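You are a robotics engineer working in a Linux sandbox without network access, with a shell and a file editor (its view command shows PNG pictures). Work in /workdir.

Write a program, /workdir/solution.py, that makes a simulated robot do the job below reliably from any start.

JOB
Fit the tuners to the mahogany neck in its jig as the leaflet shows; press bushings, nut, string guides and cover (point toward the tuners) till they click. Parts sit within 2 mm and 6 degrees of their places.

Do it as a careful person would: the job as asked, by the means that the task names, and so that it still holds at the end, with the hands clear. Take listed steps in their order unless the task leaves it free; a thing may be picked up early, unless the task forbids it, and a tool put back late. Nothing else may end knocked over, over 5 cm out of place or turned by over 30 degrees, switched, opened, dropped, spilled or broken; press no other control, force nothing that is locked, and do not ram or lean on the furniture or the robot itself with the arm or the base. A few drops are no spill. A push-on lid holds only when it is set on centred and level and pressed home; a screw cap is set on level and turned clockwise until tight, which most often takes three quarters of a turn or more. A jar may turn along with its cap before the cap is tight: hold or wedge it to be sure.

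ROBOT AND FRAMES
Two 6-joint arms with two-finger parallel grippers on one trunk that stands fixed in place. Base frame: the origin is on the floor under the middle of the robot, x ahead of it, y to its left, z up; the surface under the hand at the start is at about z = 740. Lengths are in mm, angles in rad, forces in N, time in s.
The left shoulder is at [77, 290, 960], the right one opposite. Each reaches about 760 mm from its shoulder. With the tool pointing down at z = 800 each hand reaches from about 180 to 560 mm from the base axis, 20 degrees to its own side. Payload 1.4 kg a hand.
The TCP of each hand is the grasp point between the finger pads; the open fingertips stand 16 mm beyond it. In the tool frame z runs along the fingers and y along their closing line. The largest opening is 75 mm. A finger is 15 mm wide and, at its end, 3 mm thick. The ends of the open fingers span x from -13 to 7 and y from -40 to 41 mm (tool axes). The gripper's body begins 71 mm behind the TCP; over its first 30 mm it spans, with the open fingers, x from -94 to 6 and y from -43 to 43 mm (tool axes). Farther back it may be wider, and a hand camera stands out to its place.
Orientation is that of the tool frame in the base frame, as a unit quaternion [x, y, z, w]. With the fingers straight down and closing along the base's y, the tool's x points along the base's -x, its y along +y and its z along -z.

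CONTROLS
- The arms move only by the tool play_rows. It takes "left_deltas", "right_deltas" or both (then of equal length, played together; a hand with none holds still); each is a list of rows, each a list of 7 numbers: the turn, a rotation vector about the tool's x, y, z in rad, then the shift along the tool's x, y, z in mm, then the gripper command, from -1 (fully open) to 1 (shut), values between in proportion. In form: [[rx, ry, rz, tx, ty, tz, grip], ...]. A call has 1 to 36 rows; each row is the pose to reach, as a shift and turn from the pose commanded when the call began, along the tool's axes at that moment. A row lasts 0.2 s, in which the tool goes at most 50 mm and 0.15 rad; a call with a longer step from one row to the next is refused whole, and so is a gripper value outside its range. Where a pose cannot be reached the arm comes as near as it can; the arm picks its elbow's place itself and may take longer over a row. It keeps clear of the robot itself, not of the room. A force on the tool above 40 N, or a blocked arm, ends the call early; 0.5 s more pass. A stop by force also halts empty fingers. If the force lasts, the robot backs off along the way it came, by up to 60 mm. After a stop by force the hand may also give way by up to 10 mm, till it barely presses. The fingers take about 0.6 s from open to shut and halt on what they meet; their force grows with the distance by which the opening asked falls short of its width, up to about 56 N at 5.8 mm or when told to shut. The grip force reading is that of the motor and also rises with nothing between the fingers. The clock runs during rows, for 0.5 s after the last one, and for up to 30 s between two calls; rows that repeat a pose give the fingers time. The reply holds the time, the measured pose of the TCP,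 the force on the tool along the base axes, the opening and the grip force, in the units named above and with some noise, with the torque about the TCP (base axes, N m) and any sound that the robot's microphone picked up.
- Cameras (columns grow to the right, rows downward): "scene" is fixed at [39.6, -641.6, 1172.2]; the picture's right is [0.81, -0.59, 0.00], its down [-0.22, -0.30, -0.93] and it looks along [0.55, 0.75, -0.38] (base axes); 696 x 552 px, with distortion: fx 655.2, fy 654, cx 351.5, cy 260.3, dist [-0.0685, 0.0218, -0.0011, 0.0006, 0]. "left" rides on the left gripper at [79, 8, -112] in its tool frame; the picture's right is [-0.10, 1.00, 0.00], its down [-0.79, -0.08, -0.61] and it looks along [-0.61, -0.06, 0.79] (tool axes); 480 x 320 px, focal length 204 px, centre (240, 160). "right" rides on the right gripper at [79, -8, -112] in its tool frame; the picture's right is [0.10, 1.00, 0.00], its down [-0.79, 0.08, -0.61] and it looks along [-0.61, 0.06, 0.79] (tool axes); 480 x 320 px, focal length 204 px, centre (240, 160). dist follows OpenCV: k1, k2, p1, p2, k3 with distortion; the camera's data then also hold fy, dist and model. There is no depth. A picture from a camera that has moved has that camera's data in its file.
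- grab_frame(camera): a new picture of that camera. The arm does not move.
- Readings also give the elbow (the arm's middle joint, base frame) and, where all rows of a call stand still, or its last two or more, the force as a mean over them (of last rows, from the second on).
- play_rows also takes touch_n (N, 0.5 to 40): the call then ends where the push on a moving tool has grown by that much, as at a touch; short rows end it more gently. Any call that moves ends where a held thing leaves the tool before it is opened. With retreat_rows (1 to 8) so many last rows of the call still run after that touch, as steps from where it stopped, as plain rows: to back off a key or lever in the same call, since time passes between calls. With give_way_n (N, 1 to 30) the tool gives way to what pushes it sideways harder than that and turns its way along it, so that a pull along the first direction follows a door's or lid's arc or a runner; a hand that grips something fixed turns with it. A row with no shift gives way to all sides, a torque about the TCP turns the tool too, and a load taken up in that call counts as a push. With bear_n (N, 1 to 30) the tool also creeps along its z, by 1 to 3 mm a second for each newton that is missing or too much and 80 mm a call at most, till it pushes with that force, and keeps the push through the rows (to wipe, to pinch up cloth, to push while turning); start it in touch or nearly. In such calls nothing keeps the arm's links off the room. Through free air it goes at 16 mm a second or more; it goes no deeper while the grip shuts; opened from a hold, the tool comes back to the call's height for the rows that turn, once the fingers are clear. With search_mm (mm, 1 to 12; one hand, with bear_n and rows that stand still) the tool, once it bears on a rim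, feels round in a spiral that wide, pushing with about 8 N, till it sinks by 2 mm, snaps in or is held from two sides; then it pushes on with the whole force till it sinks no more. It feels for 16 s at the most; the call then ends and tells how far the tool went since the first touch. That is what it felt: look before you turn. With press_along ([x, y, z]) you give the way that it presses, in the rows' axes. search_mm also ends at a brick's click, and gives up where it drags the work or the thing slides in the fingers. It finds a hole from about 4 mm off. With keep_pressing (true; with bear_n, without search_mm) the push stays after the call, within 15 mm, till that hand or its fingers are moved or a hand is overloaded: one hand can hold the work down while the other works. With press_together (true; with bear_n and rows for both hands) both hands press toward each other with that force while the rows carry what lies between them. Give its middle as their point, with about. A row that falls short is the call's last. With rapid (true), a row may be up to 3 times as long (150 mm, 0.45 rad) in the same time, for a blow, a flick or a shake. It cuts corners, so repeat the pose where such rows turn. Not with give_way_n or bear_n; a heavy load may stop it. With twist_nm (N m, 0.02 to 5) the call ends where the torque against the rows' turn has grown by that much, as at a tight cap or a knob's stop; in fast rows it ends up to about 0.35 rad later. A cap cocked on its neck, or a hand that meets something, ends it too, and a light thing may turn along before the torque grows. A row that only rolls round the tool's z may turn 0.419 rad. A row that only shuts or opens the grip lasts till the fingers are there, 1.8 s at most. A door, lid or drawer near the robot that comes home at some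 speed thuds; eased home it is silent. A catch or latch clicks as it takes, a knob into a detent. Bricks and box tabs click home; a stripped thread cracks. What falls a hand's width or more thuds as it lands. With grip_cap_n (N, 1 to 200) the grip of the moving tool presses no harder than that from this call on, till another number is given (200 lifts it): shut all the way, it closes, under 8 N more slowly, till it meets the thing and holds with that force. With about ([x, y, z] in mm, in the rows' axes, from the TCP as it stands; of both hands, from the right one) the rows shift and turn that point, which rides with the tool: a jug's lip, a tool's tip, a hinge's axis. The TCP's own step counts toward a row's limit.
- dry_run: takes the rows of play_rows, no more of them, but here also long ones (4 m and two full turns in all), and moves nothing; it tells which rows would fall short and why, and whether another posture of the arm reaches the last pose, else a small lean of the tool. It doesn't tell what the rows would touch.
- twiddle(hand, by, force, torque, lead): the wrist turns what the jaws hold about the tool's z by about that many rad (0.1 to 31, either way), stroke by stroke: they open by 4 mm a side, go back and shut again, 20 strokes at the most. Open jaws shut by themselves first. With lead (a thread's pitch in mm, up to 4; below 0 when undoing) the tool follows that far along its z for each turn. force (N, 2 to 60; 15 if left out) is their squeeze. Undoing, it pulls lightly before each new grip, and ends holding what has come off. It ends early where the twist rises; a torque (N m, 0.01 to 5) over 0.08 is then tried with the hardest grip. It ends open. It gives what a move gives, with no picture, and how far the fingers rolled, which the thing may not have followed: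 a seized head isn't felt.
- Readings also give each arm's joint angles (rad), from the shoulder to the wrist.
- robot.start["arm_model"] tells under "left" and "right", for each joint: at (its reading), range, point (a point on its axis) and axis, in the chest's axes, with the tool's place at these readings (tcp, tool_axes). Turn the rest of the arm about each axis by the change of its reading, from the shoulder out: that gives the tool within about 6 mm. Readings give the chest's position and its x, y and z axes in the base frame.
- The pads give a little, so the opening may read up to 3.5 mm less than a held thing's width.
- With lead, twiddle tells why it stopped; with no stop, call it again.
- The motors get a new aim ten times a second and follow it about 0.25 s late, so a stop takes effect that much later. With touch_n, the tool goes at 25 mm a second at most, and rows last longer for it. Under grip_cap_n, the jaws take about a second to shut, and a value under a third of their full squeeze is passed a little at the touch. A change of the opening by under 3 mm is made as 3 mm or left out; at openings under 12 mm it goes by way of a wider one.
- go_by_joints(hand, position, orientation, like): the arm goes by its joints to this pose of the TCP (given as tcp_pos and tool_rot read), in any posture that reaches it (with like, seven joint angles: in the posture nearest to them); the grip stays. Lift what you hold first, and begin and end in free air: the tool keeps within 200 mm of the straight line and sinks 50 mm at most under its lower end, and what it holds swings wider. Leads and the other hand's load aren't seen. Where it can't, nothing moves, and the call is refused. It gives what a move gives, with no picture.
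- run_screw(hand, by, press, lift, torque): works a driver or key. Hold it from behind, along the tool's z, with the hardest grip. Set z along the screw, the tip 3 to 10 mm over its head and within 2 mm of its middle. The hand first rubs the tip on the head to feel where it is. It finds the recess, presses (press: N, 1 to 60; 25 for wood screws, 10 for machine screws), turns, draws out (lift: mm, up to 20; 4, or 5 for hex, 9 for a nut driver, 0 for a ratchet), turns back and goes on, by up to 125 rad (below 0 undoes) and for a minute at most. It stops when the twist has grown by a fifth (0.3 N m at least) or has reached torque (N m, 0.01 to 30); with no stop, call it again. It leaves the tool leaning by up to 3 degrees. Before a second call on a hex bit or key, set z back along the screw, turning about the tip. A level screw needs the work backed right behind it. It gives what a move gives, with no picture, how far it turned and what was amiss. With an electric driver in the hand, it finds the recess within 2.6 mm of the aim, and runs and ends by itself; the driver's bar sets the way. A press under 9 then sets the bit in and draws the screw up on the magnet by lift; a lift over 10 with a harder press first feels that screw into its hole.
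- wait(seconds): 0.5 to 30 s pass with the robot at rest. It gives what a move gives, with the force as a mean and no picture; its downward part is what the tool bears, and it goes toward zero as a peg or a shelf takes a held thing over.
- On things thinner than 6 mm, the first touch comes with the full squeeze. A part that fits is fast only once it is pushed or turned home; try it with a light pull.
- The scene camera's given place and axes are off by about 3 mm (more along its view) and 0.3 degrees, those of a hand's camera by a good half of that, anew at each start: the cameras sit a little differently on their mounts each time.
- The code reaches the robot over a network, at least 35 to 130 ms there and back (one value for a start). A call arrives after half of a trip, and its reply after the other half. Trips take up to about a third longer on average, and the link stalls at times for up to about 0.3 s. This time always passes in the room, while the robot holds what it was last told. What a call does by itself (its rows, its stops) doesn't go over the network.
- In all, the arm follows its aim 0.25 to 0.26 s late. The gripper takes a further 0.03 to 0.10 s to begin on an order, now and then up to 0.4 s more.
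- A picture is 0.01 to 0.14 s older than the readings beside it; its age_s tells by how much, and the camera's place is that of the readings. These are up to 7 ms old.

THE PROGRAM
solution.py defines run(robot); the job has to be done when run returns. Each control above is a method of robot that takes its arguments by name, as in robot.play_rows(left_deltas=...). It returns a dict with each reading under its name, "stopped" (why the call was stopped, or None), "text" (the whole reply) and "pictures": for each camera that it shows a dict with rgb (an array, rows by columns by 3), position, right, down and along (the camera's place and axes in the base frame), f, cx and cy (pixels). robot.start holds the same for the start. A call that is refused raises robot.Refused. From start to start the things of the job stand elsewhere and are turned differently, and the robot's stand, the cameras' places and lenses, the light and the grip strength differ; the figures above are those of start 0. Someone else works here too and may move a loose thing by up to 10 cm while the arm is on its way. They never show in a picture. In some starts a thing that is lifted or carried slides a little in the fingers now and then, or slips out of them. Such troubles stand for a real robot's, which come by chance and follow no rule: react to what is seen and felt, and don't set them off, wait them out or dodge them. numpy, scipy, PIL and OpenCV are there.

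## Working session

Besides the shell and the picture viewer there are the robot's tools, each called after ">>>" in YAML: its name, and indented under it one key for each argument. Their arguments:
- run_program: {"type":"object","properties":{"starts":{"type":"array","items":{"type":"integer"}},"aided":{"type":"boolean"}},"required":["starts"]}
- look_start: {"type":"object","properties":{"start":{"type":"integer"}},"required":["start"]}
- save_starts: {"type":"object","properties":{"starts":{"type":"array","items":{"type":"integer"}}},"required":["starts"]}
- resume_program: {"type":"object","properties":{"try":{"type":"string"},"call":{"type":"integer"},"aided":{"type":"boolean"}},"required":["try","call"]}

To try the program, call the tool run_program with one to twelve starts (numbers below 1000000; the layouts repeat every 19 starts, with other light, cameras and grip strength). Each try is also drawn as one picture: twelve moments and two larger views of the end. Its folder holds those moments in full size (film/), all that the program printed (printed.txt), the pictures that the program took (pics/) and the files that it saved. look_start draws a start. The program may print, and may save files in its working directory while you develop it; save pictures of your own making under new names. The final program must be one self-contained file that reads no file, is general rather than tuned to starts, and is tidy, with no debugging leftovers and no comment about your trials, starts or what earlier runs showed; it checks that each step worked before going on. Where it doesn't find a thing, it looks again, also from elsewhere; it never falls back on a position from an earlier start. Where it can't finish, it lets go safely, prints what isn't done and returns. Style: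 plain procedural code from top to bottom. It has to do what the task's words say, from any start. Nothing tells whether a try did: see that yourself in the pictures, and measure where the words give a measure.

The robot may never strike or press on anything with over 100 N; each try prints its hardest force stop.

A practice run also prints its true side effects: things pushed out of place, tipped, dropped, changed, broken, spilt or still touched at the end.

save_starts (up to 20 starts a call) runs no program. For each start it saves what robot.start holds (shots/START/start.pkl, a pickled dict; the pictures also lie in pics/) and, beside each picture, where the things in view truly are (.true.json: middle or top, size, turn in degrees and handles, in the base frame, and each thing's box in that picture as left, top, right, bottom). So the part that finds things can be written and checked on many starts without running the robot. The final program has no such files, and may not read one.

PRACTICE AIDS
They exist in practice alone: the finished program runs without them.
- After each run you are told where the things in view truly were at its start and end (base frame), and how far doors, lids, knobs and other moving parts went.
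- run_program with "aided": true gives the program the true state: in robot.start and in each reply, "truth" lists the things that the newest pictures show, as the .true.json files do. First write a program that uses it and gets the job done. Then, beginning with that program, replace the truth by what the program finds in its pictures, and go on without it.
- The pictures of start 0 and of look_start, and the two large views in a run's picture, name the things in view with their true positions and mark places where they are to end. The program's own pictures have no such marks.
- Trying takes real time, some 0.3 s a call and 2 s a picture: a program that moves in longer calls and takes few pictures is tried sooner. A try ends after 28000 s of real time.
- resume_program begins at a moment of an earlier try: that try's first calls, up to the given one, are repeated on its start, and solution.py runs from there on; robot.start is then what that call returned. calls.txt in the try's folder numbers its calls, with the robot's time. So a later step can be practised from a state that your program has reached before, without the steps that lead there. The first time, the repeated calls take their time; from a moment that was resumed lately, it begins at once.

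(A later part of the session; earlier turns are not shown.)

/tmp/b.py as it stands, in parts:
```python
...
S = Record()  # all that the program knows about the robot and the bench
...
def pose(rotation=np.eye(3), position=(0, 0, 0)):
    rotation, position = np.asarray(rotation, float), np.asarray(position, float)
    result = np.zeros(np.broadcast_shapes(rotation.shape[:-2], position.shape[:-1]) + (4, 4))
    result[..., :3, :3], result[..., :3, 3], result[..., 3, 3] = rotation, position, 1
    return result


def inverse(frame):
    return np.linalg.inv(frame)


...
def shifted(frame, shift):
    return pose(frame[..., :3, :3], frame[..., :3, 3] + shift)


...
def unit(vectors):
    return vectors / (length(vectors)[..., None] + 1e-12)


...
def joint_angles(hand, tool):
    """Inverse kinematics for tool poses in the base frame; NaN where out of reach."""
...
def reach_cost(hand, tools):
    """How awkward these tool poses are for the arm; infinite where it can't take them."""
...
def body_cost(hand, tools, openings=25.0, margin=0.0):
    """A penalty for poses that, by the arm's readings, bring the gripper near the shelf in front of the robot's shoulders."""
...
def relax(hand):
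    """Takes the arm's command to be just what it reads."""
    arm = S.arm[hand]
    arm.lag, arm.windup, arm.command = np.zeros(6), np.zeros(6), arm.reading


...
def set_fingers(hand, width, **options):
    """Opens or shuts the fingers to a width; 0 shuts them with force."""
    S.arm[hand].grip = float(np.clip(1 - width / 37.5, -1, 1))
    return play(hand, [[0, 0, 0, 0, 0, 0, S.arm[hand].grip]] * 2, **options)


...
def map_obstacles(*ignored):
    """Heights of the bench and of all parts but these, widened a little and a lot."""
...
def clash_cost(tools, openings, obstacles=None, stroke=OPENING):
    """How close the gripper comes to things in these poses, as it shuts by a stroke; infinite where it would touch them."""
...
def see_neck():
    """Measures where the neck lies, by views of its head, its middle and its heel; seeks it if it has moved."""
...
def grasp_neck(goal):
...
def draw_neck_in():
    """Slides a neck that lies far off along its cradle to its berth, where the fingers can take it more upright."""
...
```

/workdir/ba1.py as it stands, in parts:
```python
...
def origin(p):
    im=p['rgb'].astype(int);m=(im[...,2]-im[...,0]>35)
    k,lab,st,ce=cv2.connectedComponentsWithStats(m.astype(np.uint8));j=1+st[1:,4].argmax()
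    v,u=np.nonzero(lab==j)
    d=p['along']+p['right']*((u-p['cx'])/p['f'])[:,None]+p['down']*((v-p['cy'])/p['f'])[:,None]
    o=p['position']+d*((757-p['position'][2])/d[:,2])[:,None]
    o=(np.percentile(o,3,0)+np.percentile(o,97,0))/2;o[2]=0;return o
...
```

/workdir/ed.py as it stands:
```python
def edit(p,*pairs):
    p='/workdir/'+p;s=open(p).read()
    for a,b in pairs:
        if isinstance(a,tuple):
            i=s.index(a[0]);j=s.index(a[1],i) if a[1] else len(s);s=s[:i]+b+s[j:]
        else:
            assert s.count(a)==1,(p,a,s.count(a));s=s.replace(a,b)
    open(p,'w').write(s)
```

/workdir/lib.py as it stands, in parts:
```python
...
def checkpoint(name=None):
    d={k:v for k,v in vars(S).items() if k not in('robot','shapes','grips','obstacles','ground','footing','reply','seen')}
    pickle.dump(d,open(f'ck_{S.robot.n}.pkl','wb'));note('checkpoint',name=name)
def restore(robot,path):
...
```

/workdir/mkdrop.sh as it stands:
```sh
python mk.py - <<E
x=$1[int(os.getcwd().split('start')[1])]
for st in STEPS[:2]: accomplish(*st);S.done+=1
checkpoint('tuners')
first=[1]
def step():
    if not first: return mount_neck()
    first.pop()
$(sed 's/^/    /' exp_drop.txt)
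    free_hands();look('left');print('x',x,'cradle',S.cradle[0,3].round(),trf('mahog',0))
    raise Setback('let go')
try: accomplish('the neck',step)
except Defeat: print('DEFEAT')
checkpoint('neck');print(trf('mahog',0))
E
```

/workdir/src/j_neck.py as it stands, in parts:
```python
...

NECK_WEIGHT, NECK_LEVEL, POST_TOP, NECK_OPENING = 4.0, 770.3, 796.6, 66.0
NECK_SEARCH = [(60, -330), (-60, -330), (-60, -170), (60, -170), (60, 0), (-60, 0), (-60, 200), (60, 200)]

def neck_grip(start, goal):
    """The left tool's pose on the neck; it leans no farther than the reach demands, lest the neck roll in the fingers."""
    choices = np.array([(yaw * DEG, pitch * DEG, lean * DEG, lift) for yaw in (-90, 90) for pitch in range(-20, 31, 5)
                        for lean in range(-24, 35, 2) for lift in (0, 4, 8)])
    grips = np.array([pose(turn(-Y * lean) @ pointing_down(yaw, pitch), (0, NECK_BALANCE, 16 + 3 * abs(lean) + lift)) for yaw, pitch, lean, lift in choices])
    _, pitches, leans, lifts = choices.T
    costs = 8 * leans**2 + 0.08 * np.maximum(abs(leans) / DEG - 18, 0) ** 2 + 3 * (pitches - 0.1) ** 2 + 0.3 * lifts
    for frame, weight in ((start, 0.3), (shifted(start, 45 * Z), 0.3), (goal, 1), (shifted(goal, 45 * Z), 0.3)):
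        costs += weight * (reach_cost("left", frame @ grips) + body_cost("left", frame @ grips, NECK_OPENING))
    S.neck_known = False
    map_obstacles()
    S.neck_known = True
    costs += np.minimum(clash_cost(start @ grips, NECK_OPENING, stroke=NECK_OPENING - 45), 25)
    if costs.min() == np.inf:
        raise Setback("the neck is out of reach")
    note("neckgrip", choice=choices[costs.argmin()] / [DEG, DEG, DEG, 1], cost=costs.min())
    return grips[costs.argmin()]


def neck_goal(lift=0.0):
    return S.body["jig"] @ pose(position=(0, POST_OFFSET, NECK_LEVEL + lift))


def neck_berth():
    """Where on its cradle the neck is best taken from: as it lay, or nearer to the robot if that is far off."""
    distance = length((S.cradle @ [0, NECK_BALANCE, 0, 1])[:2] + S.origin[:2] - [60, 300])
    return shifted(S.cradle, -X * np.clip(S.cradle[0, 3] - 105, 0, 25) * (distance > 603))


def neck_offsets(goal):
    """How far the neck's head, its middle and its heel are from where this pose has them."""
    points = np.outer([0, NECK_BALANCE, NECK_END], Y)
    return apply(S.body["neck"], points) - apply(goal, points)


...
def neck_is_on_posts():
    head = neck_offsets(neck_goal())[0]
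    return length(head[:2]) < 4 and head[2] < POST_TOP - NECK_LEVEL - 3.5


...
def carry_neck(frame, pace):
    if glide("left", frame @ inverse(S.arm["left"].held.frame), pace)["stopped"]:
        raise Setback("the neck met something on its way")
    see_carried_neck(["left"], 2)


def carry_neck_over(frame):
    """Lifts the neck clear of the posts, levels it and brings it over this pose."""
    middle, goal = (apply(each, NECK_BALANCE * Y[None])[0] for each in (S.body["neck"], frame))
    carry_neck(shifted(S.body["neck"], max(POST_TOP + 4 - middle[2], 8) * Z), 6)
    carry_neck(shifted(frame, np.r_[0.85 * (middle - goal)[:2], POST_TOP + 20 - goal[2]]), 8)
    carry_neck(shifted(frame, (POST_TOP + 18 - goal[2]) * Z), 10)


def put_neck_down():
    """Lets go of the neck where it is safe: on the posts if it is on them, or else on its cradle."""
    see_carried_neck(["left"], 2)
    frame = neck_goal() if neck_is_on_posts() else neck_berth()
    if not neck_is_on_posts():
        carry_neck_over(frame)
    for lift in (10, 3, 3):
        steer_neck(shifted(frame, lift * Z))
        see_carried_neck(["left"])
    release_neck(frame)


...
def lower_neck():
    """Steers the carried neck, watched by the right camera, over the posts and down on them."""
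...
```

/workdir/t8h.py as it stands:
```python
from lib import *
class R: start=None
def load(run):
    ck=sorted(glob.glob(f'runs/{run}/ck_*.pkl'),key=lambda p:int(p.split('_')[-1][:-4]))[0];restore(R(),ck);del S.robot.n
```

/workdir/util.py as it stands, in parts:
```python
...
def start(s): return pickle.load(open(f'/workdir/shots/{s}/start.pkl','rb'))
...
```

```bash
cd /workdir && python - <<'E'
from ed import edit
edit('src/j_neck.py',('''def carry_neck_over(frame):''','''def neck_between(head, heel):
    """The upright pose of the neck with its head at one point and its heel toward another."""
    across = unit(np.cross(heel - head, Z))
    return pose(np.c_[across, unit(heel - head), np.cross(across, unit(heel - head))], head)


def swing_neck_across():
    """Swings first the heel and then the head over to the jig, so that one end is always low over a rest."""
    head, over_posts = S.body["neck"][:3, 3] + 18 * Z, neck_goal(POST_TOP + 18 - NECK_LEVEL)[:3, 3]
    heel = (neck_goal(18) @ [0, SLABS["cork"][2], 0, 1])[:3]
    frames = np.array([neck_between(each, heel) for each in (head, np.r_[head[:2], over_posts[2]], over_posts)])
    if reach_cost("left", frames @ inverse(S.arm["left"].held.frame)).max() < np.inf:
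        for frame, pace in zip((shifted(S.body["neck"], 20 * Z), *frames), (6, 8, 6, 8)):
            carry_neck(frame, pace)


def carry_neck_over(frame):'''),('''        if not neck_is_on_posts():
            carry_neck_over(neck_goal())
        lower_neck()''','''        if neck_offsets(neck_goal())[0, 0] > 95:
            swing_neck_across()
        if not neck_is_on_posts():
            carry_neck_over(neck_goal())
        lower_neck()'''))
E
cat > n12.py <<'E'
from t8h import *
import lib
seen=set()
for r in sorted(glob.glob('runs/0[7-9]*_start*')+glob.glob('runs/104_start*'),reverse=True):
    run=r.split('/')[1];L=int(run.split('start')[1])%19
    cks=sorted(glob.glob(r+'/ck_*.pkl'),key=lambda p:int(p.split('_')[-1][:-4]))
    if L in seen or len(cks)<8 or int(cks[0].split('_')[-1][:-4])>120: continue
    seen.add(L);restore(R(),cks[7]);del S.robot.n
    lib.note=lambda *a,**k:None
    mid=neck_offsets(neck_berth())[1]
    if mid[0]>15: S.body['neck']=neck_berth()
    g=neck_grip(S.body['neck'],neck_goal())
    head, over_posts = S.body["neck"][:3, 3] + 18 * Z, neck_goal(POST_TOP + 18 - NECK_LEVEL)[:3, 3]
    heel = (neck_goal(18) @ [0, SLABS["cork"][2], 0, 1])[:3]
    F=np.array([S.body['neck'],*[neck_between(each, heel) for each in (head, np.r_[head[:2], over_posts[2]], over_posts)],neck_goal(45)])@g
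    A=joint_angles('left',shifted(F,S.origin))
    print(L,run,S.origin[:2].round(),S.body['neck'][:2,3].round(),reach_cost('left',F).round(1),body_cost('left',F,47).round(1),np.minimum(A-LOWER,UPPER-A).min(1).round(2),A[:,2].round(2))
E
python n12.py
```

```text
5 092_start214 [ 431. -119.] [156.   6.] [0.6 inf inf 0.  0.1] [0. 0. 0. 0. 0.] [ 0.32 -0.06 -0.06  0.24  0.23] [1.19 1.74 1.77 2.08 2.05]
4 092_start213 [392. -17.] [126. -19.] [0.1 0.6 0.5 0.  0. ] [0. 0. 0. 0. 0.] [0.37 0.09 0.11 0.41 0.39] [1.42 1.76 1.77 2.08 2.05]
3 092_start212 [435. -17.] [115.  10.] [0.2 0.1 0.1 0.  0. ] [0. 0. 0. 0. 0.] [0.47 0.17 0.19 0.41 0.4 ] [1.34 1.72 1.73 2.   1.97]
2 092_start211 [ 352. -170.] [146. -15.] [0.1 0.  0.  0.  0. ] [0. 0. 0. 0. 0.] [0.9  1.   1.02 0.96 1.02] [1.38 1.64 1.69 2.09 2.03]
1 092_start210 [396.  34.] [117.  -2.] [0.1 0.  0.  0.  0. ] [0. 0. 0. 0. 0.] [0.55 0.28 0.3  0.57 0.55] [1.44 1.8  1.8  2.06 2.04]
0 092_start209 [497. -16.] [116.  -9.] [0.6 0.4 0.4 0.  0. ] [0. 0. 0. 0. 0.] [0.4  0.15 0.16 0.42 0.41] [1.2  1.53 1.54 1.87 1.85]
18 092_start208 [444. -18.] [128.   4.] [0.4 0.3 0.3 0.  0. ] [0. 0. 0. 0. 0.] [0.48 0.13 0.14 0.41 0.39] [1.26 1.72 1.73 2.05 2.02]
15 086_start129 [ 395. -168.] [123. -23.] [0.2 0.  0.  0.  0. ] [0. 0. 0. 0. 0.] [0.96 1.07 1.09 1.04 1.06] [1.35 1.61 1.65 2.02 1.96]
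12 086_start126 [547. -17.] [105.   4.] [2.5 0.3 0.3 0.  0. ] [0. 0. 0. 0. 0.] [0.44 0.2  0.21 0.42 0.42] [0.85 1.31 1.32 1.65 1.62]
10 086_start124 [440. -16.] [142. -19.] [0.4 inf 0.7 0.  0. ] [0. 0. 0. 0. 0.] [0.4  0.06 0.07 0.41 0.4 ] [1.26 1.66 1.68 2.07 2.04]
9 086_start123 [535. -70.] [105. -10.] [2.2 0.4 0.4 0.  0. ] [0. 0. 0. 0. 0.] [0.36 0.14 0.14 0.37 0.36] [0.88 1.34 1.36 1.66 1.63]
7 086_start121 [ 432. -118.] [111. -22.] [0.3 inf inf 0.  0. ] [0. 0. 0. 0. 0.] [ 0.24 -0.02 -0.01  0.25  0.24] [1.32 1.68 1.7  1.96 1.93]
16 080_start111 [529. -69.] [105.  13.] [2.2 0.4 0.4 0.  0. ] [0. 0. 0. 0. 0.] [0.43 0.14 0.14 0.33 0.33] [0.89 1.43 1.45 1.72 1.69]
14 080_start109 [549. -18.] [124.   8.] [2.8 0.4 0.3 0.  0. ] [0. 0. 0. 0. 0.] [0.44 0.2  0.2  0.45 0.45] [0.8  1.32 1.33 1.68 1.66]
13 080_start108 [536. -20.] [110. -23.] [2.7 0.4 0.3 0.  0. ] [0. 0. 0. 0. 0.] [0.41 0.17 0.18 0.45 0.44] [0.81 1.3  1.32 1.66 1.64]
11 080_start106 [554.  33.] [115.  11.] [2.9 0.3 0.2 0.  0. ] [0. 0. 0. 0. 0.] [0.49 0.76 0.76 0.54 0.54] [0.79 1.32 1.33 1.71 1.69]
8 080_start103 [392. -16.] [126.  12.] [0.1 0.4 0.3 0.  0. ] [0. 0. 0. 0. 0.] [0.45 0.15 0.18 0.41 0.39] [1.43 1.8  1.8  2.08 2.05]
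6 071_start25 [501. -19.] [152.   6.] [2.4 0.5 0.5 0.  0. ] [0. 0. 0. 0. 0.] [0.43 0.13 0.13 0.45 0.44] [0.85 1.44 1.46 1.86 1.83]
```

```bash
cd /workdir && python - <<'E'
from ed import edit
s=open('src/j_neck.py').read()
a=s.index('def neck_between');b=s.index('def swing_neck_across')
f=s[a:b];s=s[:a]+s[b:]
s=s.replace('def neck_grip(start, goal):',f+'def neck_grip(start, goal):')
open('src/j_neck.py','w').write(s)
edit('src/j_neck.py',('''    S.neck_known = False
    map_obstacles()
    S.neck_known = True
    costs += np.minimum(clash_cost(start @ grips''','''    halfway = shifted(neck_between(start[:3, 3], (goal @ [0, HEEL, 0, 1])[:3]), 25 * Z)
    costs += 0.5 * np.minimum(reach_cost("left", halfway @ grips), 16)
    map_bench_without_neck()
    costs += np.minimum(clash_cost(start @ grips'''),('''    S.neck_known = False
    map_obstacles()
    S.neck_known = True
    costs = np.interp''','''    map_bench_without_neck()
    costs = np.interp'''),('''def neck_between(head, heel):''','''def map_bench_without_neck():
    S.neck_known = False
    map_obstacles()
    S.neck_known = True


def neck_between(head, heel):'''),('[0, SLABS["cork"][2], 0, 1]','[0, HEEL, 0, 1]'),('NECK_WEIGHT, NECK_LEVEL, POST_TOP, NECK_OPENING = 4.0, 770.3, 796.6, 66.0','NECK_WEIGHT, NECK_LEVEL, POST_TOP, NECK_OPENING, HEEL = 4.0, 770.3, 796.6, 66.0, 518.0'))
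edit('n12.py',('lib.note=lambda *a,**k:None','lib.note=lambda *a,**k:print(k["choice"].round(),end=" ")'),('[0, SLABS["cork"][2], 0, 1]','[0, HEEL, 0, 1]'),(',body_cost(\'left\',F,47).round(1)',''),(',A[:,2].round(2)',''))
E
python n12.py
```

```text
[-90.  20.  16.   0.] 5 092_start214 [ 431. -119.] [156.   6.] [0.6 0.  0.  0.  0. ] [0.77 1.15 1.15 0.9  0.9 ]
[-90.  10.   6.   0.] 4 092_start213 [392. -17.] [126. -19.] [0. 0. 0. 0. 0.] [0.7  0.92 0.9  0.7  0.72]
[-90.  10.  10.   0.] 3 092_start212 [435. -17.] [115.  10.] [0.2 0.  0.  0.  0. ] [0.6  0.9  0.88 0.68 0.7 ]
[-90.  15.   8.   0.] 2 092_start211 [ 352. -170.] [146. -15.] [0.1 0.  0.  0.  0. ] [0.9  1.   1.02 0.96 1.02]
[90.  5.  4.  0.] 1 092_start210 [396.  34.] [117.  -2.] [0.1 0.  0.  0.  0. ] [0.55 0.28 0.3  0.57 0.55]
[-90.  15.  18.   0.] 0 092_start209 [497. -16.] [116.  -9.] [0.6 0.  0.  0.  0. ] [0.63 0.88 0.88 0.63 0.63]
[-90.  10.  14.   0.] 18 092_start208 [444. -18.] [128.   4.] [0.4 0.  0.  0.  0. ] [0.58 0.93 0.93 0.69 0.7 ]
[-90.  20.  10.   0.] 15 086_start129 [ 395. -168.] [123. -23.] [0.2 0.  0.  0.  0. ] [0.96 1.07 1.09 1.04 1.06]
[90.  0. 20.  0.] 12 086_start126 [547. -17.] [105.   4.] [2.5 0.2 0.2 0.  0. ] [0.47 0.24 0.24 0.45 0.45]
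[-90.  10.  14.   0.] 10 086_start124 [440. -16.] [142. -19.] [0.5 0.  0.  0.  0. ] [0.66 0.99 0.99 0.68 0.69]
[ 90. -10.  18.   0.] 9 086_start123 [535. -70.] [105. -10.] [2.2 0.3 0.3 0.  0. ] [0.39 0.16 0.16 0.4  0.39]
[-90.  15.  12.   0.] 7 086_start121 [ 432. -118.] [111. -22.] [0.3 0.  0.  0.  0. ] [0.88 1.   1.01 0.92 0.93]
[-90.  20.  20.   0.] 16 080_start111 [529. -69.] [105.  13.] [2.  0.1 0.  0.  0. ] [0.6  0.89 0.89 0.71 0.71]
[90.  0. 22.  0.] 14 080_start109 [549. -18.] [124.   8.] [2.8 0.4 0.3 0.  0. ] [0.44 0.2  0.2  0.45 0.45]
[90. -5. 20.  0.] 13 080_start108 [536. -20.] [110. -23.] [2.  0.1 0.1 0.  0. ] [0.43 0.21 0.2  0.48 0.47]
[-90.  10.  24.   0.] 11 080_start106 [554.  33.] [115.  11.] [2.9 0.3 0.2 0.  0. ] [0.49 0.76 0.76 0.54 0.54]
[-90.   5.   6.   0.] 8 080_start103 [392. -16.] [126.  12.] [0. 0. 0. 0. 0.] [0.65 0.88 0.87 0.74 0.76]
[-90.  20.  18.   0.] 6 071_start25 [501. -19.] [152.   6.] [2.3 0.1 0.  0.  0. ] [0.6  0.9  0.91 0.6  0.6 ]
```

```bash
cd /workdir && python - <<'E'
from ed import edit
edit('src/j_neck.py',('''0.5 * np.minimum(reach_cost("left", halfway @ grips), 16)''','''2 * np.isinf(reach_cost("left", halfway @ grips))'''))
E
python n12.py | cut -c1-130
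cat > exp_drop.txt <<'E'
see_neck();draw_neck_in();grasp_neck(neck_goal())
head, over_posts = S.body["neck"][:3, 3] + 18 * Z, neck_goal(POST_TOP + 18 - NECK_LEVEL)[:3, 3]
heel = (neck_goal(18) @ [0, HEEL, 0, 1])[:3]
carry_neck(shifted(S.body["neck"], 20 * Z),6)
if x<0: carry_neck(neck_between(head,heel-x*X),8)
else:
    carry_neck(neck_between(head,heel),8);carry_neck(neck_between(np.r_[head[:2], over_posts[2]],heel),6)
    carry_neck(neck_between(over_posts+x*X,heel),8)
S.arm['left'].held=None;set_fingers('left',66);S.arm['left'].load=0;relax('left')
checkpoint('dropped')
E
sed -i "s/raise Setback('let go')/assert_upright()\n    raise Setback('let go')/; s/^first=\[1\]/first=[1]\ndef assert_upright():\n    if any(t.get('tilt',0)>100 for t in S.robot.truth or [] if 'mahog' in t['name']): raise DevStop('flipped')/" mkdrop.sh; bash mkdrop.sh "{307:30,308:42,309:52,310:62,311:-42,312:-55,313:75}"; python build.py /tmp/b.py; python -m py_compile solution.py
```

```text
[-90.  20.  16.   0.] 5 092_start214 [ 431. -119.] [156.   6.] [0.6 0.  0.  0.  0. ] [0.77 1.15 1.15 0.9  0.9 ]
[90.  5.  4.  0.] 4 092_start213 [392. -17.] [126. -19.] [0.1 0.6 0.5 0.  0. ] [0.37 0.09 0.11 0.41 0.39]
[90.  5. 10.  0.] 3 092_start212 [435. -17.] [115.  10.] [0.2 0.1 0.1 0.  0. ] [0.47 0.17 0.19 0.41 0.4 ]
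[-90.  15.   8.   0.] 2 092_start211 [ 352. -170.] [146. -15.] [0.1 0.  0.  0.  0. ] [0.9  1.   1.02 0.96 1.02]
[90.  5.  4.  0.] 1 092_start210 [396.  34.] [117.  -2.] [0.1 0.  0.  0.  0. ] [0.55 0.28 0.3  0.57 0.55]
[90.  5. 18.  0.] 0 092_start209 [497. -16.] [116.  -9.] [0.6 0.4 0.4 0.  0. ] [0.4  0.15 0.16 0.42 0.41]
[90.  5. 14.  0.] 18 092_start208 [444. -18.] [128.   4.] [0.4 0.3 0.3 0.  0. ] [0.48 0.13 0.14 0.41 0.39]
[-90.  20.  10.   0.] 15 086_start129 [ 395. -168.] [123. -23.] [0.2 0.  0.  0.  0. ] [0.96 1.07 1.09 1.04 1.06]
[90.  5. 20.  0.] 12 086_start126 [547. -17.] [105.   4.] [2.5 0.3 0.3 0.  0. ] [0.44 0.2  0.21 0.42 0.42]
[90.  0. 14.  0.] 10 086_start124 [440. -16.] [142. -19.] [0.4 0.5 0.5 0.  0. ] [0.43 0.1  0.11 0.45 0.44]
[90. -5. 18.  0.] 9 086_start123 [535. -70.] [105. -10.] [2.2 0.4 0.4 0.  0. ] [0.36 0.14 0.14 0.37 0.36]
[-90.  15.  12.   0.] 7 086_start121 [ 432. -118.] [111. -22.] [0.3 0.  0.  0.  0. ] [0.88 1.   1.01 0.92 0.93]
[90.  0. 20.  0.] 16 080_start111 [529. -69.] [105.  13.] [2.2 0.4 0.4 0.  0. ] [0.43 0.14 0.14 0.33 0.33]
[90.  0. 22.  0.] 14 080_start109 [549. -18.] [124.   8.] [2.8 0.4 0.3 0.  0. ] [0.44 0.2  0.2  0.45 0.45]
[90.  0. 18.  0.] 13 080_start108 [536. -20.] [110. -23.] [2.7 0.4 0.3 0.  0. ] [0.41 0.17 0.18 0.45 0.44]
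[-90.  10.  24.   0.] 11 080_start106 [554.  33.] [115.  11.] [2.9 0.3 0.2 0.  0. ] [0.49 0.76 0.76 0.54 0.54]
[90.  5.  4.  0.] 8 080_start103 [392. -16.] [126.  12.] [0.1 0.4 0.3 0.  0. ] [0.45 0.15 0.18 0.41 0.39]
[90.  0. 18.  0.] 6 071_start25 [501. -19.] [152.   6.] [2.4 0.5 0.5 0.  0. ] [0.43 0.13 0.13 0.45 0.44]
unused top: set()
undefined: set()
2995 lines
```

>>> run_program:
  starts: [307,308,309,310,311,312,313]
  aided: true

```text
start 307: the program ran to its end; ended at 1014 s after 840 calls; force stops 0; side effects: none; picture: runs/105_start307/film.png
truly, at the start (base frame, mm): mahogany neck middle [564.0, 230.0, 777.0], turned -92.0 degrees; bass side tuner middle [321.0, -118.0, 761.0], turned 115.0 degrees; bass side tuner middle [505.0, -292.0, 767.0], turned -173.0 degrees; bass side tuner middle [578.0, -176.0, 768.0], turned 123.0 degrees; treble side tuner middle [386.0, -302.0, 762.0], turned -169.0 degrees; treble side tuner middle [445.0, -244.0, 767.0], turned 90.0 degrees; treble side tuner middle [580.0, -239.0, 767.0], turned 118.0 degrees; tuner bushing middle [328.0, -53.0, 753.0], turned -88.0 degrees; tuner bushing middle [264.0, 269.0, 744.0], turned 118.0 degrees; tuner bushing middle [332.0, 79.0, 753.0], turned -94.0 degrees; tuner bushing middle [279.0, 186.0, 744.0], turned -88.0 degrees; tuner bushing middle [342.0, -13.0, 746.0], turned 180.0 degrees; tuner bushing middle [278.0, 77.0, 744.0], turned -38.0 degrees; bone nut middle [305.0, 326.0, 751.0], turned -147.0 degrees; truss rod cover middle [305.0, 366.0, 754.0], turned -85.0 degrees; string guide middle [320.0, 409.0, 753.0], turned -165.0 degrees
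truly, at the end (base frame, mm): mahogany neck middle [442.0, 222.0, 783.0], turned -90.0 degrees; bass side tuner middle [477.0, -19.0, 777.0], turned -90.0 degrees; bass side tuner middle [478.0, -59.0, 777.0], turned -89.0 degrees; bass side tuner middle [478.0, 21.0, 777.0], turned -90.0 degrees; treble side tuner middle [407.0, 21.0, 777.0], turned 90.0 degrees; treble side tuner middle [406.0, -59.0, 777.0], turned 89.0 degrees; treble side tuner middle [407.0, -19.0, 777.0], turned 91.0 degrees; tuner bushing middle [328.0, -53.0, 753.0], turned -88.0 degrees; tuner bushing middle [264.0, 269.0, 744.0], turned 118.0 degrees; tuner bushing middle [332.0, 79.0, 753.0], turned -94.0 degrees; tuner bushing middle [279.0, 186.0, 744.0], turned -88.0 degrees; tuner bushing middle [342.0, -13.0, 746.0], turned 180.0 degrees; tuner bushing middle [278.0, 77.0, 744.0], turned -38.0 degrees; bone nut middle [305.0, 326.0, 751.0], turned -146.0 degrees; truss rod cover middle [305.0, 366.0, 754.0], turned -85.0 degrees; string guide middle [320.0, 409.0, 753.0], turned -165.0 degrees
x 30 cradle 114.0 [([459.0, 222.0, 799.0], 3, [770.0, 829.0])]
the neck: let go
[([442.0, 222.0, 783.0], 0, [770.0, 797.0])]
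840 623s

start 308: the program ran to its end; ended at 526 s after 444 calls; force stops 0; side effects: none; picture: runs/105_start308/film.png
truly, at the start (base frame, mm): mahogany neck middle [518.0, 201.0, 777.0], turned -90.0 degrees; bass side tuner middle [261.0, -185.0, 767.0], turned 167.0 degrees; bass side tuner middle [395.0, -168.0, 767.0], turned -90.0 degrees; bass side tuner middle [550.0, -160.0, 761.0], turned -28.0 degrees; treble side tuner middle [261.0, -253.0, 767.0], turned 96.0 degrees; treble side tuner middle [375.0, -264.0, 767.0], turned 123.0 degrees; treble side tuner middle [477.0, -246.0, 767.0], turned -152.0 degrees; tuner bushing middle [253.0, 60.0, 753.0], turned -34.0 degrees; tuner bushing middle [277.0, 152.0, 753.0], turned -5.0 degrees; tuner bushing middle [298.0, -15.0, 744.0], turned -144.0 degrees; tuner bushing middle [296.0, 78.0, 744.0], turned 52.0 degrees; tuner bushing middle [297.0, 17.0, 744.0], turned -128.0 degrees; tuner bushing middle [286.0, -98.0, 744.0], turned 4.0 degrees; bone nut middle [278.0, 410.0, 751.0], turned 0.0 degrees; truss rod cover middle [231.0, 302.0, 754.0], turned -44.0 degrees; string guide middle [206.0, 207.0, 744.0], turned -19.0 degrees
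truly, at the end (base frame, mm): mahogany neck middle [477.0, 224.0, 763.0], turned -88.0 degrees; tuner bushing middle [253.0, 60.0, 753.0], turned -34.0 degrees; tuner bushing middle [277.0, 152.0, 753.0], turned -5.0 degrees; bone nut middle [278.0, 410.0, 751.0], turned 0.0 degrees; truss rod cover middle [231.0, 302.0, 754.0], turned -44.0 degrees; string guide middle [206.0, 207.0, 744.0], turned -19.0 degrees; string guide middle [301.0, 223.0, 744.0], turned 44.0 degrees; neck jig middle [392.0, 222.0, 755.0], turned -90.0 degrees; neck cradle middle [528.0, 201.0, 752.0], turned -90.0 degrees; fittings board middle [254.0, 180.0, 748.0], turned -90.0 degrees; leaflet middle [726.0, 165.0, 873.0], turned -82.0 degrees; tuner board middle [395.0, -205.0, 744.0], turned -90.0 degrees
x 42 cradle 125.0 [([477.0, 224.0, 763.0], 148, [729.0, 798.0])]
STOP DevStop('flipped')
444 373s

start 309: the program ran to its end; ended at 584 s after 501 calls; force stops 0; side effects: none; picture: runs/105_start309/film.png
truly, at the start (base frame, mm): mahogany neck middle [598.0, 125.0, 777.0], turned -90.0 degrees; bass side tuner middle [379.0, -340.0, 767.0], turned -179.0 degrees; bass side tuner middle [476.0, -268.0, 767.0], turned -116.0 degrees; bass side tuner middle [558.0, -246.0, 767.0], turned 8.0 degrees; treble side tuner middle [342.0, -409.0, 762.0], turned 175.0 degrees; treble side tuner middle [490.0, -372.0, 767.0], turned 31.0 degrees; treble side tuner middle [578.0, -387.0, 769.0], turned 67.0 degrees; tuner bushing middle [282.0, -96.0, 746.0], turned -90.0 degrees; tuner bushing middle [300.0, 159.0, 753.0], turned 141.0 degrees; tuner bushing middle [279.0, -59.0, 744.0], turned -32.0 degrees; tuner bushing middle [342.0, 37.0, 746.0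], turned 65.0 degrees; tuner bushing middle [344.0, 1.0, 744.0], turned -32.0 degrees; tuner bushing middle [319.0, 69.0, 753.0], turned -87.0 degrees; bone nut middle [282.0, 307.0, 749.0], turned -180.0 degrees; truss rod cover middle [287.0, 244.0, 754.0], turned -177.0 degrees; string guide middle [315.0, 210.0, 753.0], turned -86.0 degrees
truly, at the end (base frame, mm): mahogany neck middle [543.0, 126.0, 759.0], turned -89.0 degrees; bass side tuner middle [478.0, -80.0, 777.0], turned -90.0 degrees; bass side tuner middle [478.0, -160.0, 777.0], turned -91.0 degrees; bass side tuner middle [477.0, -120.0, 777.0], turned -90.0 degrees; tuner bushing middle [282.0, -96.0, 746.0], turned -90.0 degrees; tuner bushing middle [300.0, 159.0, 753.0], turned 141.0 degrees; tuner bushing middle [279.0, -59.0, 744.0], turned -32.0 degrees; tuner bushing middle [342.0, 37.0, 746.0], turned 65.0 degrees; tuner bushing middle [344.0, 1.0, 744.0], turned -32.0 degrees; tuner bushing middle [319.0, 69.0, 753.0], turned -87.0 degrees; bone nut middle [282.0, 307.0, 749.0], turned -180.0 degrees; truss rod cover middle [287.0, 244.0, 754.0], turned -177.0 degrees; string guide middle [315.0, 210.0, 753.0], turned -86.0 degrees; string guide middle [344.0, 109.0, 744.0], turned -123.0 degrees; neck jig middle [442.0, 122.0, 755.0], turned -90.0 degrees; neck cradle middle [602.0, 125.0, 752.0], turned -91.0 degrees
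x 52 cradle 156.0 [([543.0, 126.0, 759.0], 174, [738.0, 781.0])]
STOP DevStop('flipped')
501 433s

start 310: the program ran to its end; ended at 1157 s after 970 calls; force stops 0; side effects: none; picture: runs/105_start310/film.png
truly, at the start (base frame, mm): mahogany neck middle [637.0, 226.0, 777.0], turned -88.0 degrees; bass side tuner middle [367.0, -136.0, 767.0], turned -55.0 degrees; bass side tuner middle [428.0, -150.0, 767.0], turned -5.0 degrees; bass side tuner middle [655.0, -163.0, 758.0], turned 1.0 degrees; treble side tuner middle [420.0, -268.0, 767.0], turned -87.0 degrees; treble side tuner middle [494.0, -230.0, 767.0], turned 107.0 degrees; treble side tuner middle [577.0, -268.0, 767.0], turned -101.0 degrees; tuner bushing middle [362.0, 175.0, 753.0], turned -90.0 degrees; tuner bushing middle [362.0, 127.0, 753.0], turned -90.0 degrees; tuner bushing middle [392.0, 245.0, 746.0], turned 68.0 degrees; tuner bushing middle [330.0, 45.0, 746.0], turned 157.0 degrees; tuner bushing middle [352.0, 96.0, 753.0], turned 174.0 degrees; tuner bushing middle [380.0, 42.0, 753.0], turned -178.0 degrees; bone nut middle [326.0, 418.0, 745.0], turned 178.0 degrees; truss rod cover middle [395.0, 320.0, 749.0], turned -7.0 degrees; string guide middle [397.0, 157.0, 744.0], turned -73.0 degrees
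truly, at the end (base frame, mm): mahogany neck middle [493.0, 221.0, 783.0], turned -90.0 degrees; tuner bushing middle [362.0, 175.0, 753.0], turned -90.0 degrees; tuner bushing middle [392.0, 245.0, 746.0], turned 68.0 degrees; bone nut middle [326.0, 418.0, 745.0], turned 178.0 degrees; truss rod cover middle [395.0, 320.0, 749.0], turned -7.0 degrees; string guide middle [397.0, 157.0, 744.0], turned -73.0 degrees; string guide middle [357.0, 355.0, 753.0], turned -44.0 degrees; neck jig middle [492.0, 222.0, 755.0], turned -90.0 degrees; neck cradle middle [641.0, 226.0, 752.0], turned -88.0 degrees; fittings board middle [362.0, 170.0, 748.0], turned -90.0 degrees; tuner board middle [480.0, -196.0, 744.0], turned -91.0 degrees
a tuner: the far tuner isn't where it was
x 62 cradle 152.0 [([548.0, 223.0, 776.0], 17, [740.0, 812.0])]
the neck: let go
the neck: the neck isn't to be found
[([493.0, 221.0, 783.0], 0, [770.0, 797.0])]
970 713s

start 311: the program ran to its end; ended at 807 s after 646 calls; force stops 0; side effects: none; picture: runs/105_start311/film.png
truly, at the start (base frame, mm): mahogany neck middle [552.0, 97.0, 777.0], turned -90.0 degrees; bass side tuner middle [429.0, -355.0, 767.0], turned 26.0 degrees; bass side tuner middle [445.0, -268.0, 767.0], turned -90.0 degrees; bass side tuner middle [587.0, -279.0, 767.0], turned -86.0 degrees; treble side tuner middle [341.0, -383.0, 763.0], turned -34.0 degrees; treble side tuner middle [600.0, -367.0, 761.0], turned -96.0 degrees; treble side tuner middle [523.0, -360.0, 767.0], turned -94.0 degrees; tuner bushing middle [321.0, 22.0, 753.0], turned -73.0 degrees; tuner bushing middle [348.0, 276.0, 744.0], turned -100.0 degrees; tuner bushing middle [333.0, 200.0, 746.0],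 turned 96.0 degrees; tuner bushing middle [306.0, 104.0, 753.0], turned -16.0 degrees; tuner bushing middle [292.0, -30.0, 753.0], turned -3.0 degrees; tuner bushing middle [342.0, -45.0, 744.0], turned -114.0 degrees; bone nut middle [327.0, 342.0, 742.0], turned -102.0 degrees; truss rod cover middle [281.0, 218.0, 754.0], turned -108.0 degrees; string guide middle [280.0, 58.0, 753.0], turned 69.0 degrees
truly, at the end (base frame, mm): mahogany neck middle [443.0, 121.0, 783.0], turned -90.0 degrees; bass side tuner middle [478.0, -79.0, 777.0], turned -89.0 degrees; bass side tuner middle [478.0, -159.0, 777.0], turned -89.0 degrees; bass side tuner middle [478.0, -119.0, 777.0], turned -89.0 degrees; treble side tuner middle [406.0, -119.0, 777.0], turned 89.0 degrees; treble side tuner middle [406.0, -79.0, 777.0], turned 89.0 degrees; treble side tuner middle [406.0, -159.0, 777.0], turned 90.0 degrees; tuner bushing middle [342.0, -45.0, 744.0], turned -114.0 degrees; neck jig middle [442.0, 122.0, 755.0], turned -90.0 degrees; neck cradle middle [552.0, 97.0, 752.0], turned -90.0 degrees; tuner board middle [445.0, -305.0, 744.0], turned -90.0 degrees; fittings board middle [301.0, 76.0, 748.0], turned -91.0 degrees; leaflet middle [824.0, 128.0, 873.0], turned -73.0 degrees
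x -42 cradle 110.0 [([526.0, 94.0, 780.0], 1, [764.0, 797.0])]
the neck: let go
[([443.0, 121.0, 783.0], 0, [770.0, 797.0])]
646 518s

start 312: the program ran to its end; ended at 791 s after 641 calls; force stops 0; side effects: none; picture: runs/105_start312/film.png
truly, at the start (base frame, mm): mahogany neck middle [520.0, 231.0, 777.0], turned -91.0 degrees; bass side tuner middle [242.0, -202.0, 762.0], turned 14.0 degrees; bass side tuner middle [330.0, -279.0, 767.0], turned -101.0 degrees; bass side tuner middle [550.0, -129.0, 758.0], turned -74.0 degrees; treble side tuner middle [323.0, -180.0, 767.0], turned 8.0 degrees; treble side tuner middle [408.0, -267.0, 767.0], turned 46.0 degrees; treble side tuner middle [519.0, -284.0, 767.0], turned -175.0 degrees; tuner bushing middle [273.0, 174.0, 753.0], turned 101.0 degrees; tuner bushing middle [278.0, -17.0, 753.0], turned 31.0 degrees; tuner bushing middle [268.0, 140.0, 753.0], turned -176.0 degrees; tuner bushing middle [238.0, 100.0, 753.0], turned -116.0 degrees; tuner bushing middle [253.0, -92.0, 746.0], turned 68.0 degrees; tuner bushing middle [238.0, 243.0, 753.0], turned -8.0 degrees; bone nut middle [235.0, 412.0, 751.0], turned 159.0 degrees; truss rod cover middle [287.0, 221.0, 751.0], turned 172.0 degrees; string guide middle [258.0, 275.0, 758.0], turned -90.0 degrees
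truly, at the end (base frame, mm): mahogany neck middle [392.0, 221.0, 783.0], turned -90.0 degrees; bass side tuner middle [428.0, -19.0, 777.0], turned -90.0 degrees; bass side tuner middle [428.0, 21.0, 777.0], turned -89.0 degrees; bass side tuner middle [428.0, -59.0, 777.0], turned -89.0 degrees; treble side tuner middle [356.0, -59.0, 777.0], turned 90.0 degrees; treble side tuner middle [357.0, -19.0, 777.0], turned 90.0 degrees; treble side tuner middle [356.0, 21.0, 777.0], turned 89.0 degrees; tuner bushing middle [273.0, 174.0, 753.0], turned 101.0 degrees; tuner bushing middle [278.0, -17.0, 753.0], turned 31.0 degrees; tuner bushing middle [268.0, 140.0, 753.0], turned -176.0 degrees; tuner bushing middle [238.0, 100.0, 753.0], turned -116.0 degrees; tuner bushing middle [252.0, -92.0, 746.0], turned 68.0 degrees; tuner bushing middle [238.0, 243.0, 753.0], turned -8.0 degrees; bone nut middle [235.0, 412.0, 751.0], turned 159.0 degrees; truss rod cover middle [287.0, 221.0, 751.0], turned 173.0 degrees; string guide middle [258.0, 275.0, 758.0], turned -90.0 degrees
x -55 cradle 125.0 [([486.0, 230.0, 781.0], 3, [763.0, 798.0])]
the neck: let go
[([392.0, 221.0, 783.0], 0, [770.0, 797.0])]
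641 526s

start 313: the program ran to its end; ended at 1014 s after 878 calls; force stops 0; side effects: none; picture: runs/105_start313/film.png
truly, at the start (base frame, mm): mahogany neck middle [661.0, 160.0, 777.0], turned -90.0 degrees; bass side tuner middle [462.0, -184.0, 767.0], turned 70.0 degrees; bass side tuner middle [542.0, -219.0, 767.0], turned -95.0 degrees; bass side tuner middle [638.0, -206.0, 767.0], turned -46.0 degrees; treble side tuner middle [459.0, -293.0, 767.0], turned -35.0 degrees; treble side tuner middle [555.0, -275.0, 767.0], turned -175.0 degrees; treble side tuner middle [626.0, -357.0, 762.0], turned -155.0 degrees; tuner bushing middle [418.0, 195.0, 753.0], turned 150.0 degrees; tuner bushing middle [406.0, 226.0, 754.0], turned 86.0 degrees; tuner bushing middle [409.0, 115.0, 753.0], turned 93.0 degrees; tuner bushing middle [435.0, -25.0, 753.0], turned 5.0 degrees; tuner bushing middle [394.0, -24.0, 753.0], turned -77.0 degrees; tuner bushing middle [398.0, -80.0, 753.0], turned 77.0 degrees; bone nut middle [387.0, 370.0, 751.0], turned -179.0 degrees; truss rod cover middle [441.0, 280.0, 751.0], turned 140.0 degrees; string guide middle [377.0, 164.0, 748.0], turned 170.0 degrees
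truly, at the end (base frame, mm): mahogany neck middle [543.0, 171.0, 783.0], turned -90.0 degrees; bass side tuner middle [578.0, -69.0, 777.0], turned -89.0 degrees; bass side tuner middle [578.0, -109.0, 777.0], turned -88.0 degrees; bass side tuner middle [578.0, -29.0, 777.0], turned -89.0 degrees; treble side tuner middle [506.0, -69.0, 777.0], turned 90.0 degrees; treble side tuner middle [507.0, -109.0, 777.0], turned 90.0 degrees; treble side tuner middle [506.0, -29.0, 777.0], turned 89.0 degrees; tuner bushing middle [418.0, 195.0, 753.0], turned 150.0 degrees; tuner bushing middle [406.0, 226.0, 754.0], turned 86.0 degrees; tuner bushing middle [409.0, 115.0, 753.0], turned 93.0 degrees; tuner bushing middle [435.0, -25.0, 753.0], turned 5.0 degrees; tuner bushing middle [394.0, -24.0, 753.0], turned -77.0 degrees; tuner bushing middle [398.0, -80.0, 753.0], turned 77.0 degrees; bone nut middle [387.0, 370.0, 751.0], turned -179.0 degrees; truss rod cover middle [441.0, 280.0, 751.0], turned 140.0 degrees; string guide middle [449.0, 164.0, 748.0], turned 16.0 degrees
a tuner: the near tuner won't go into its place
the neck: the fingers don't get down beside the neck
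[([543.0, 171.0, 783.0], 0, [770.0, 797.0])]
878 625s
```

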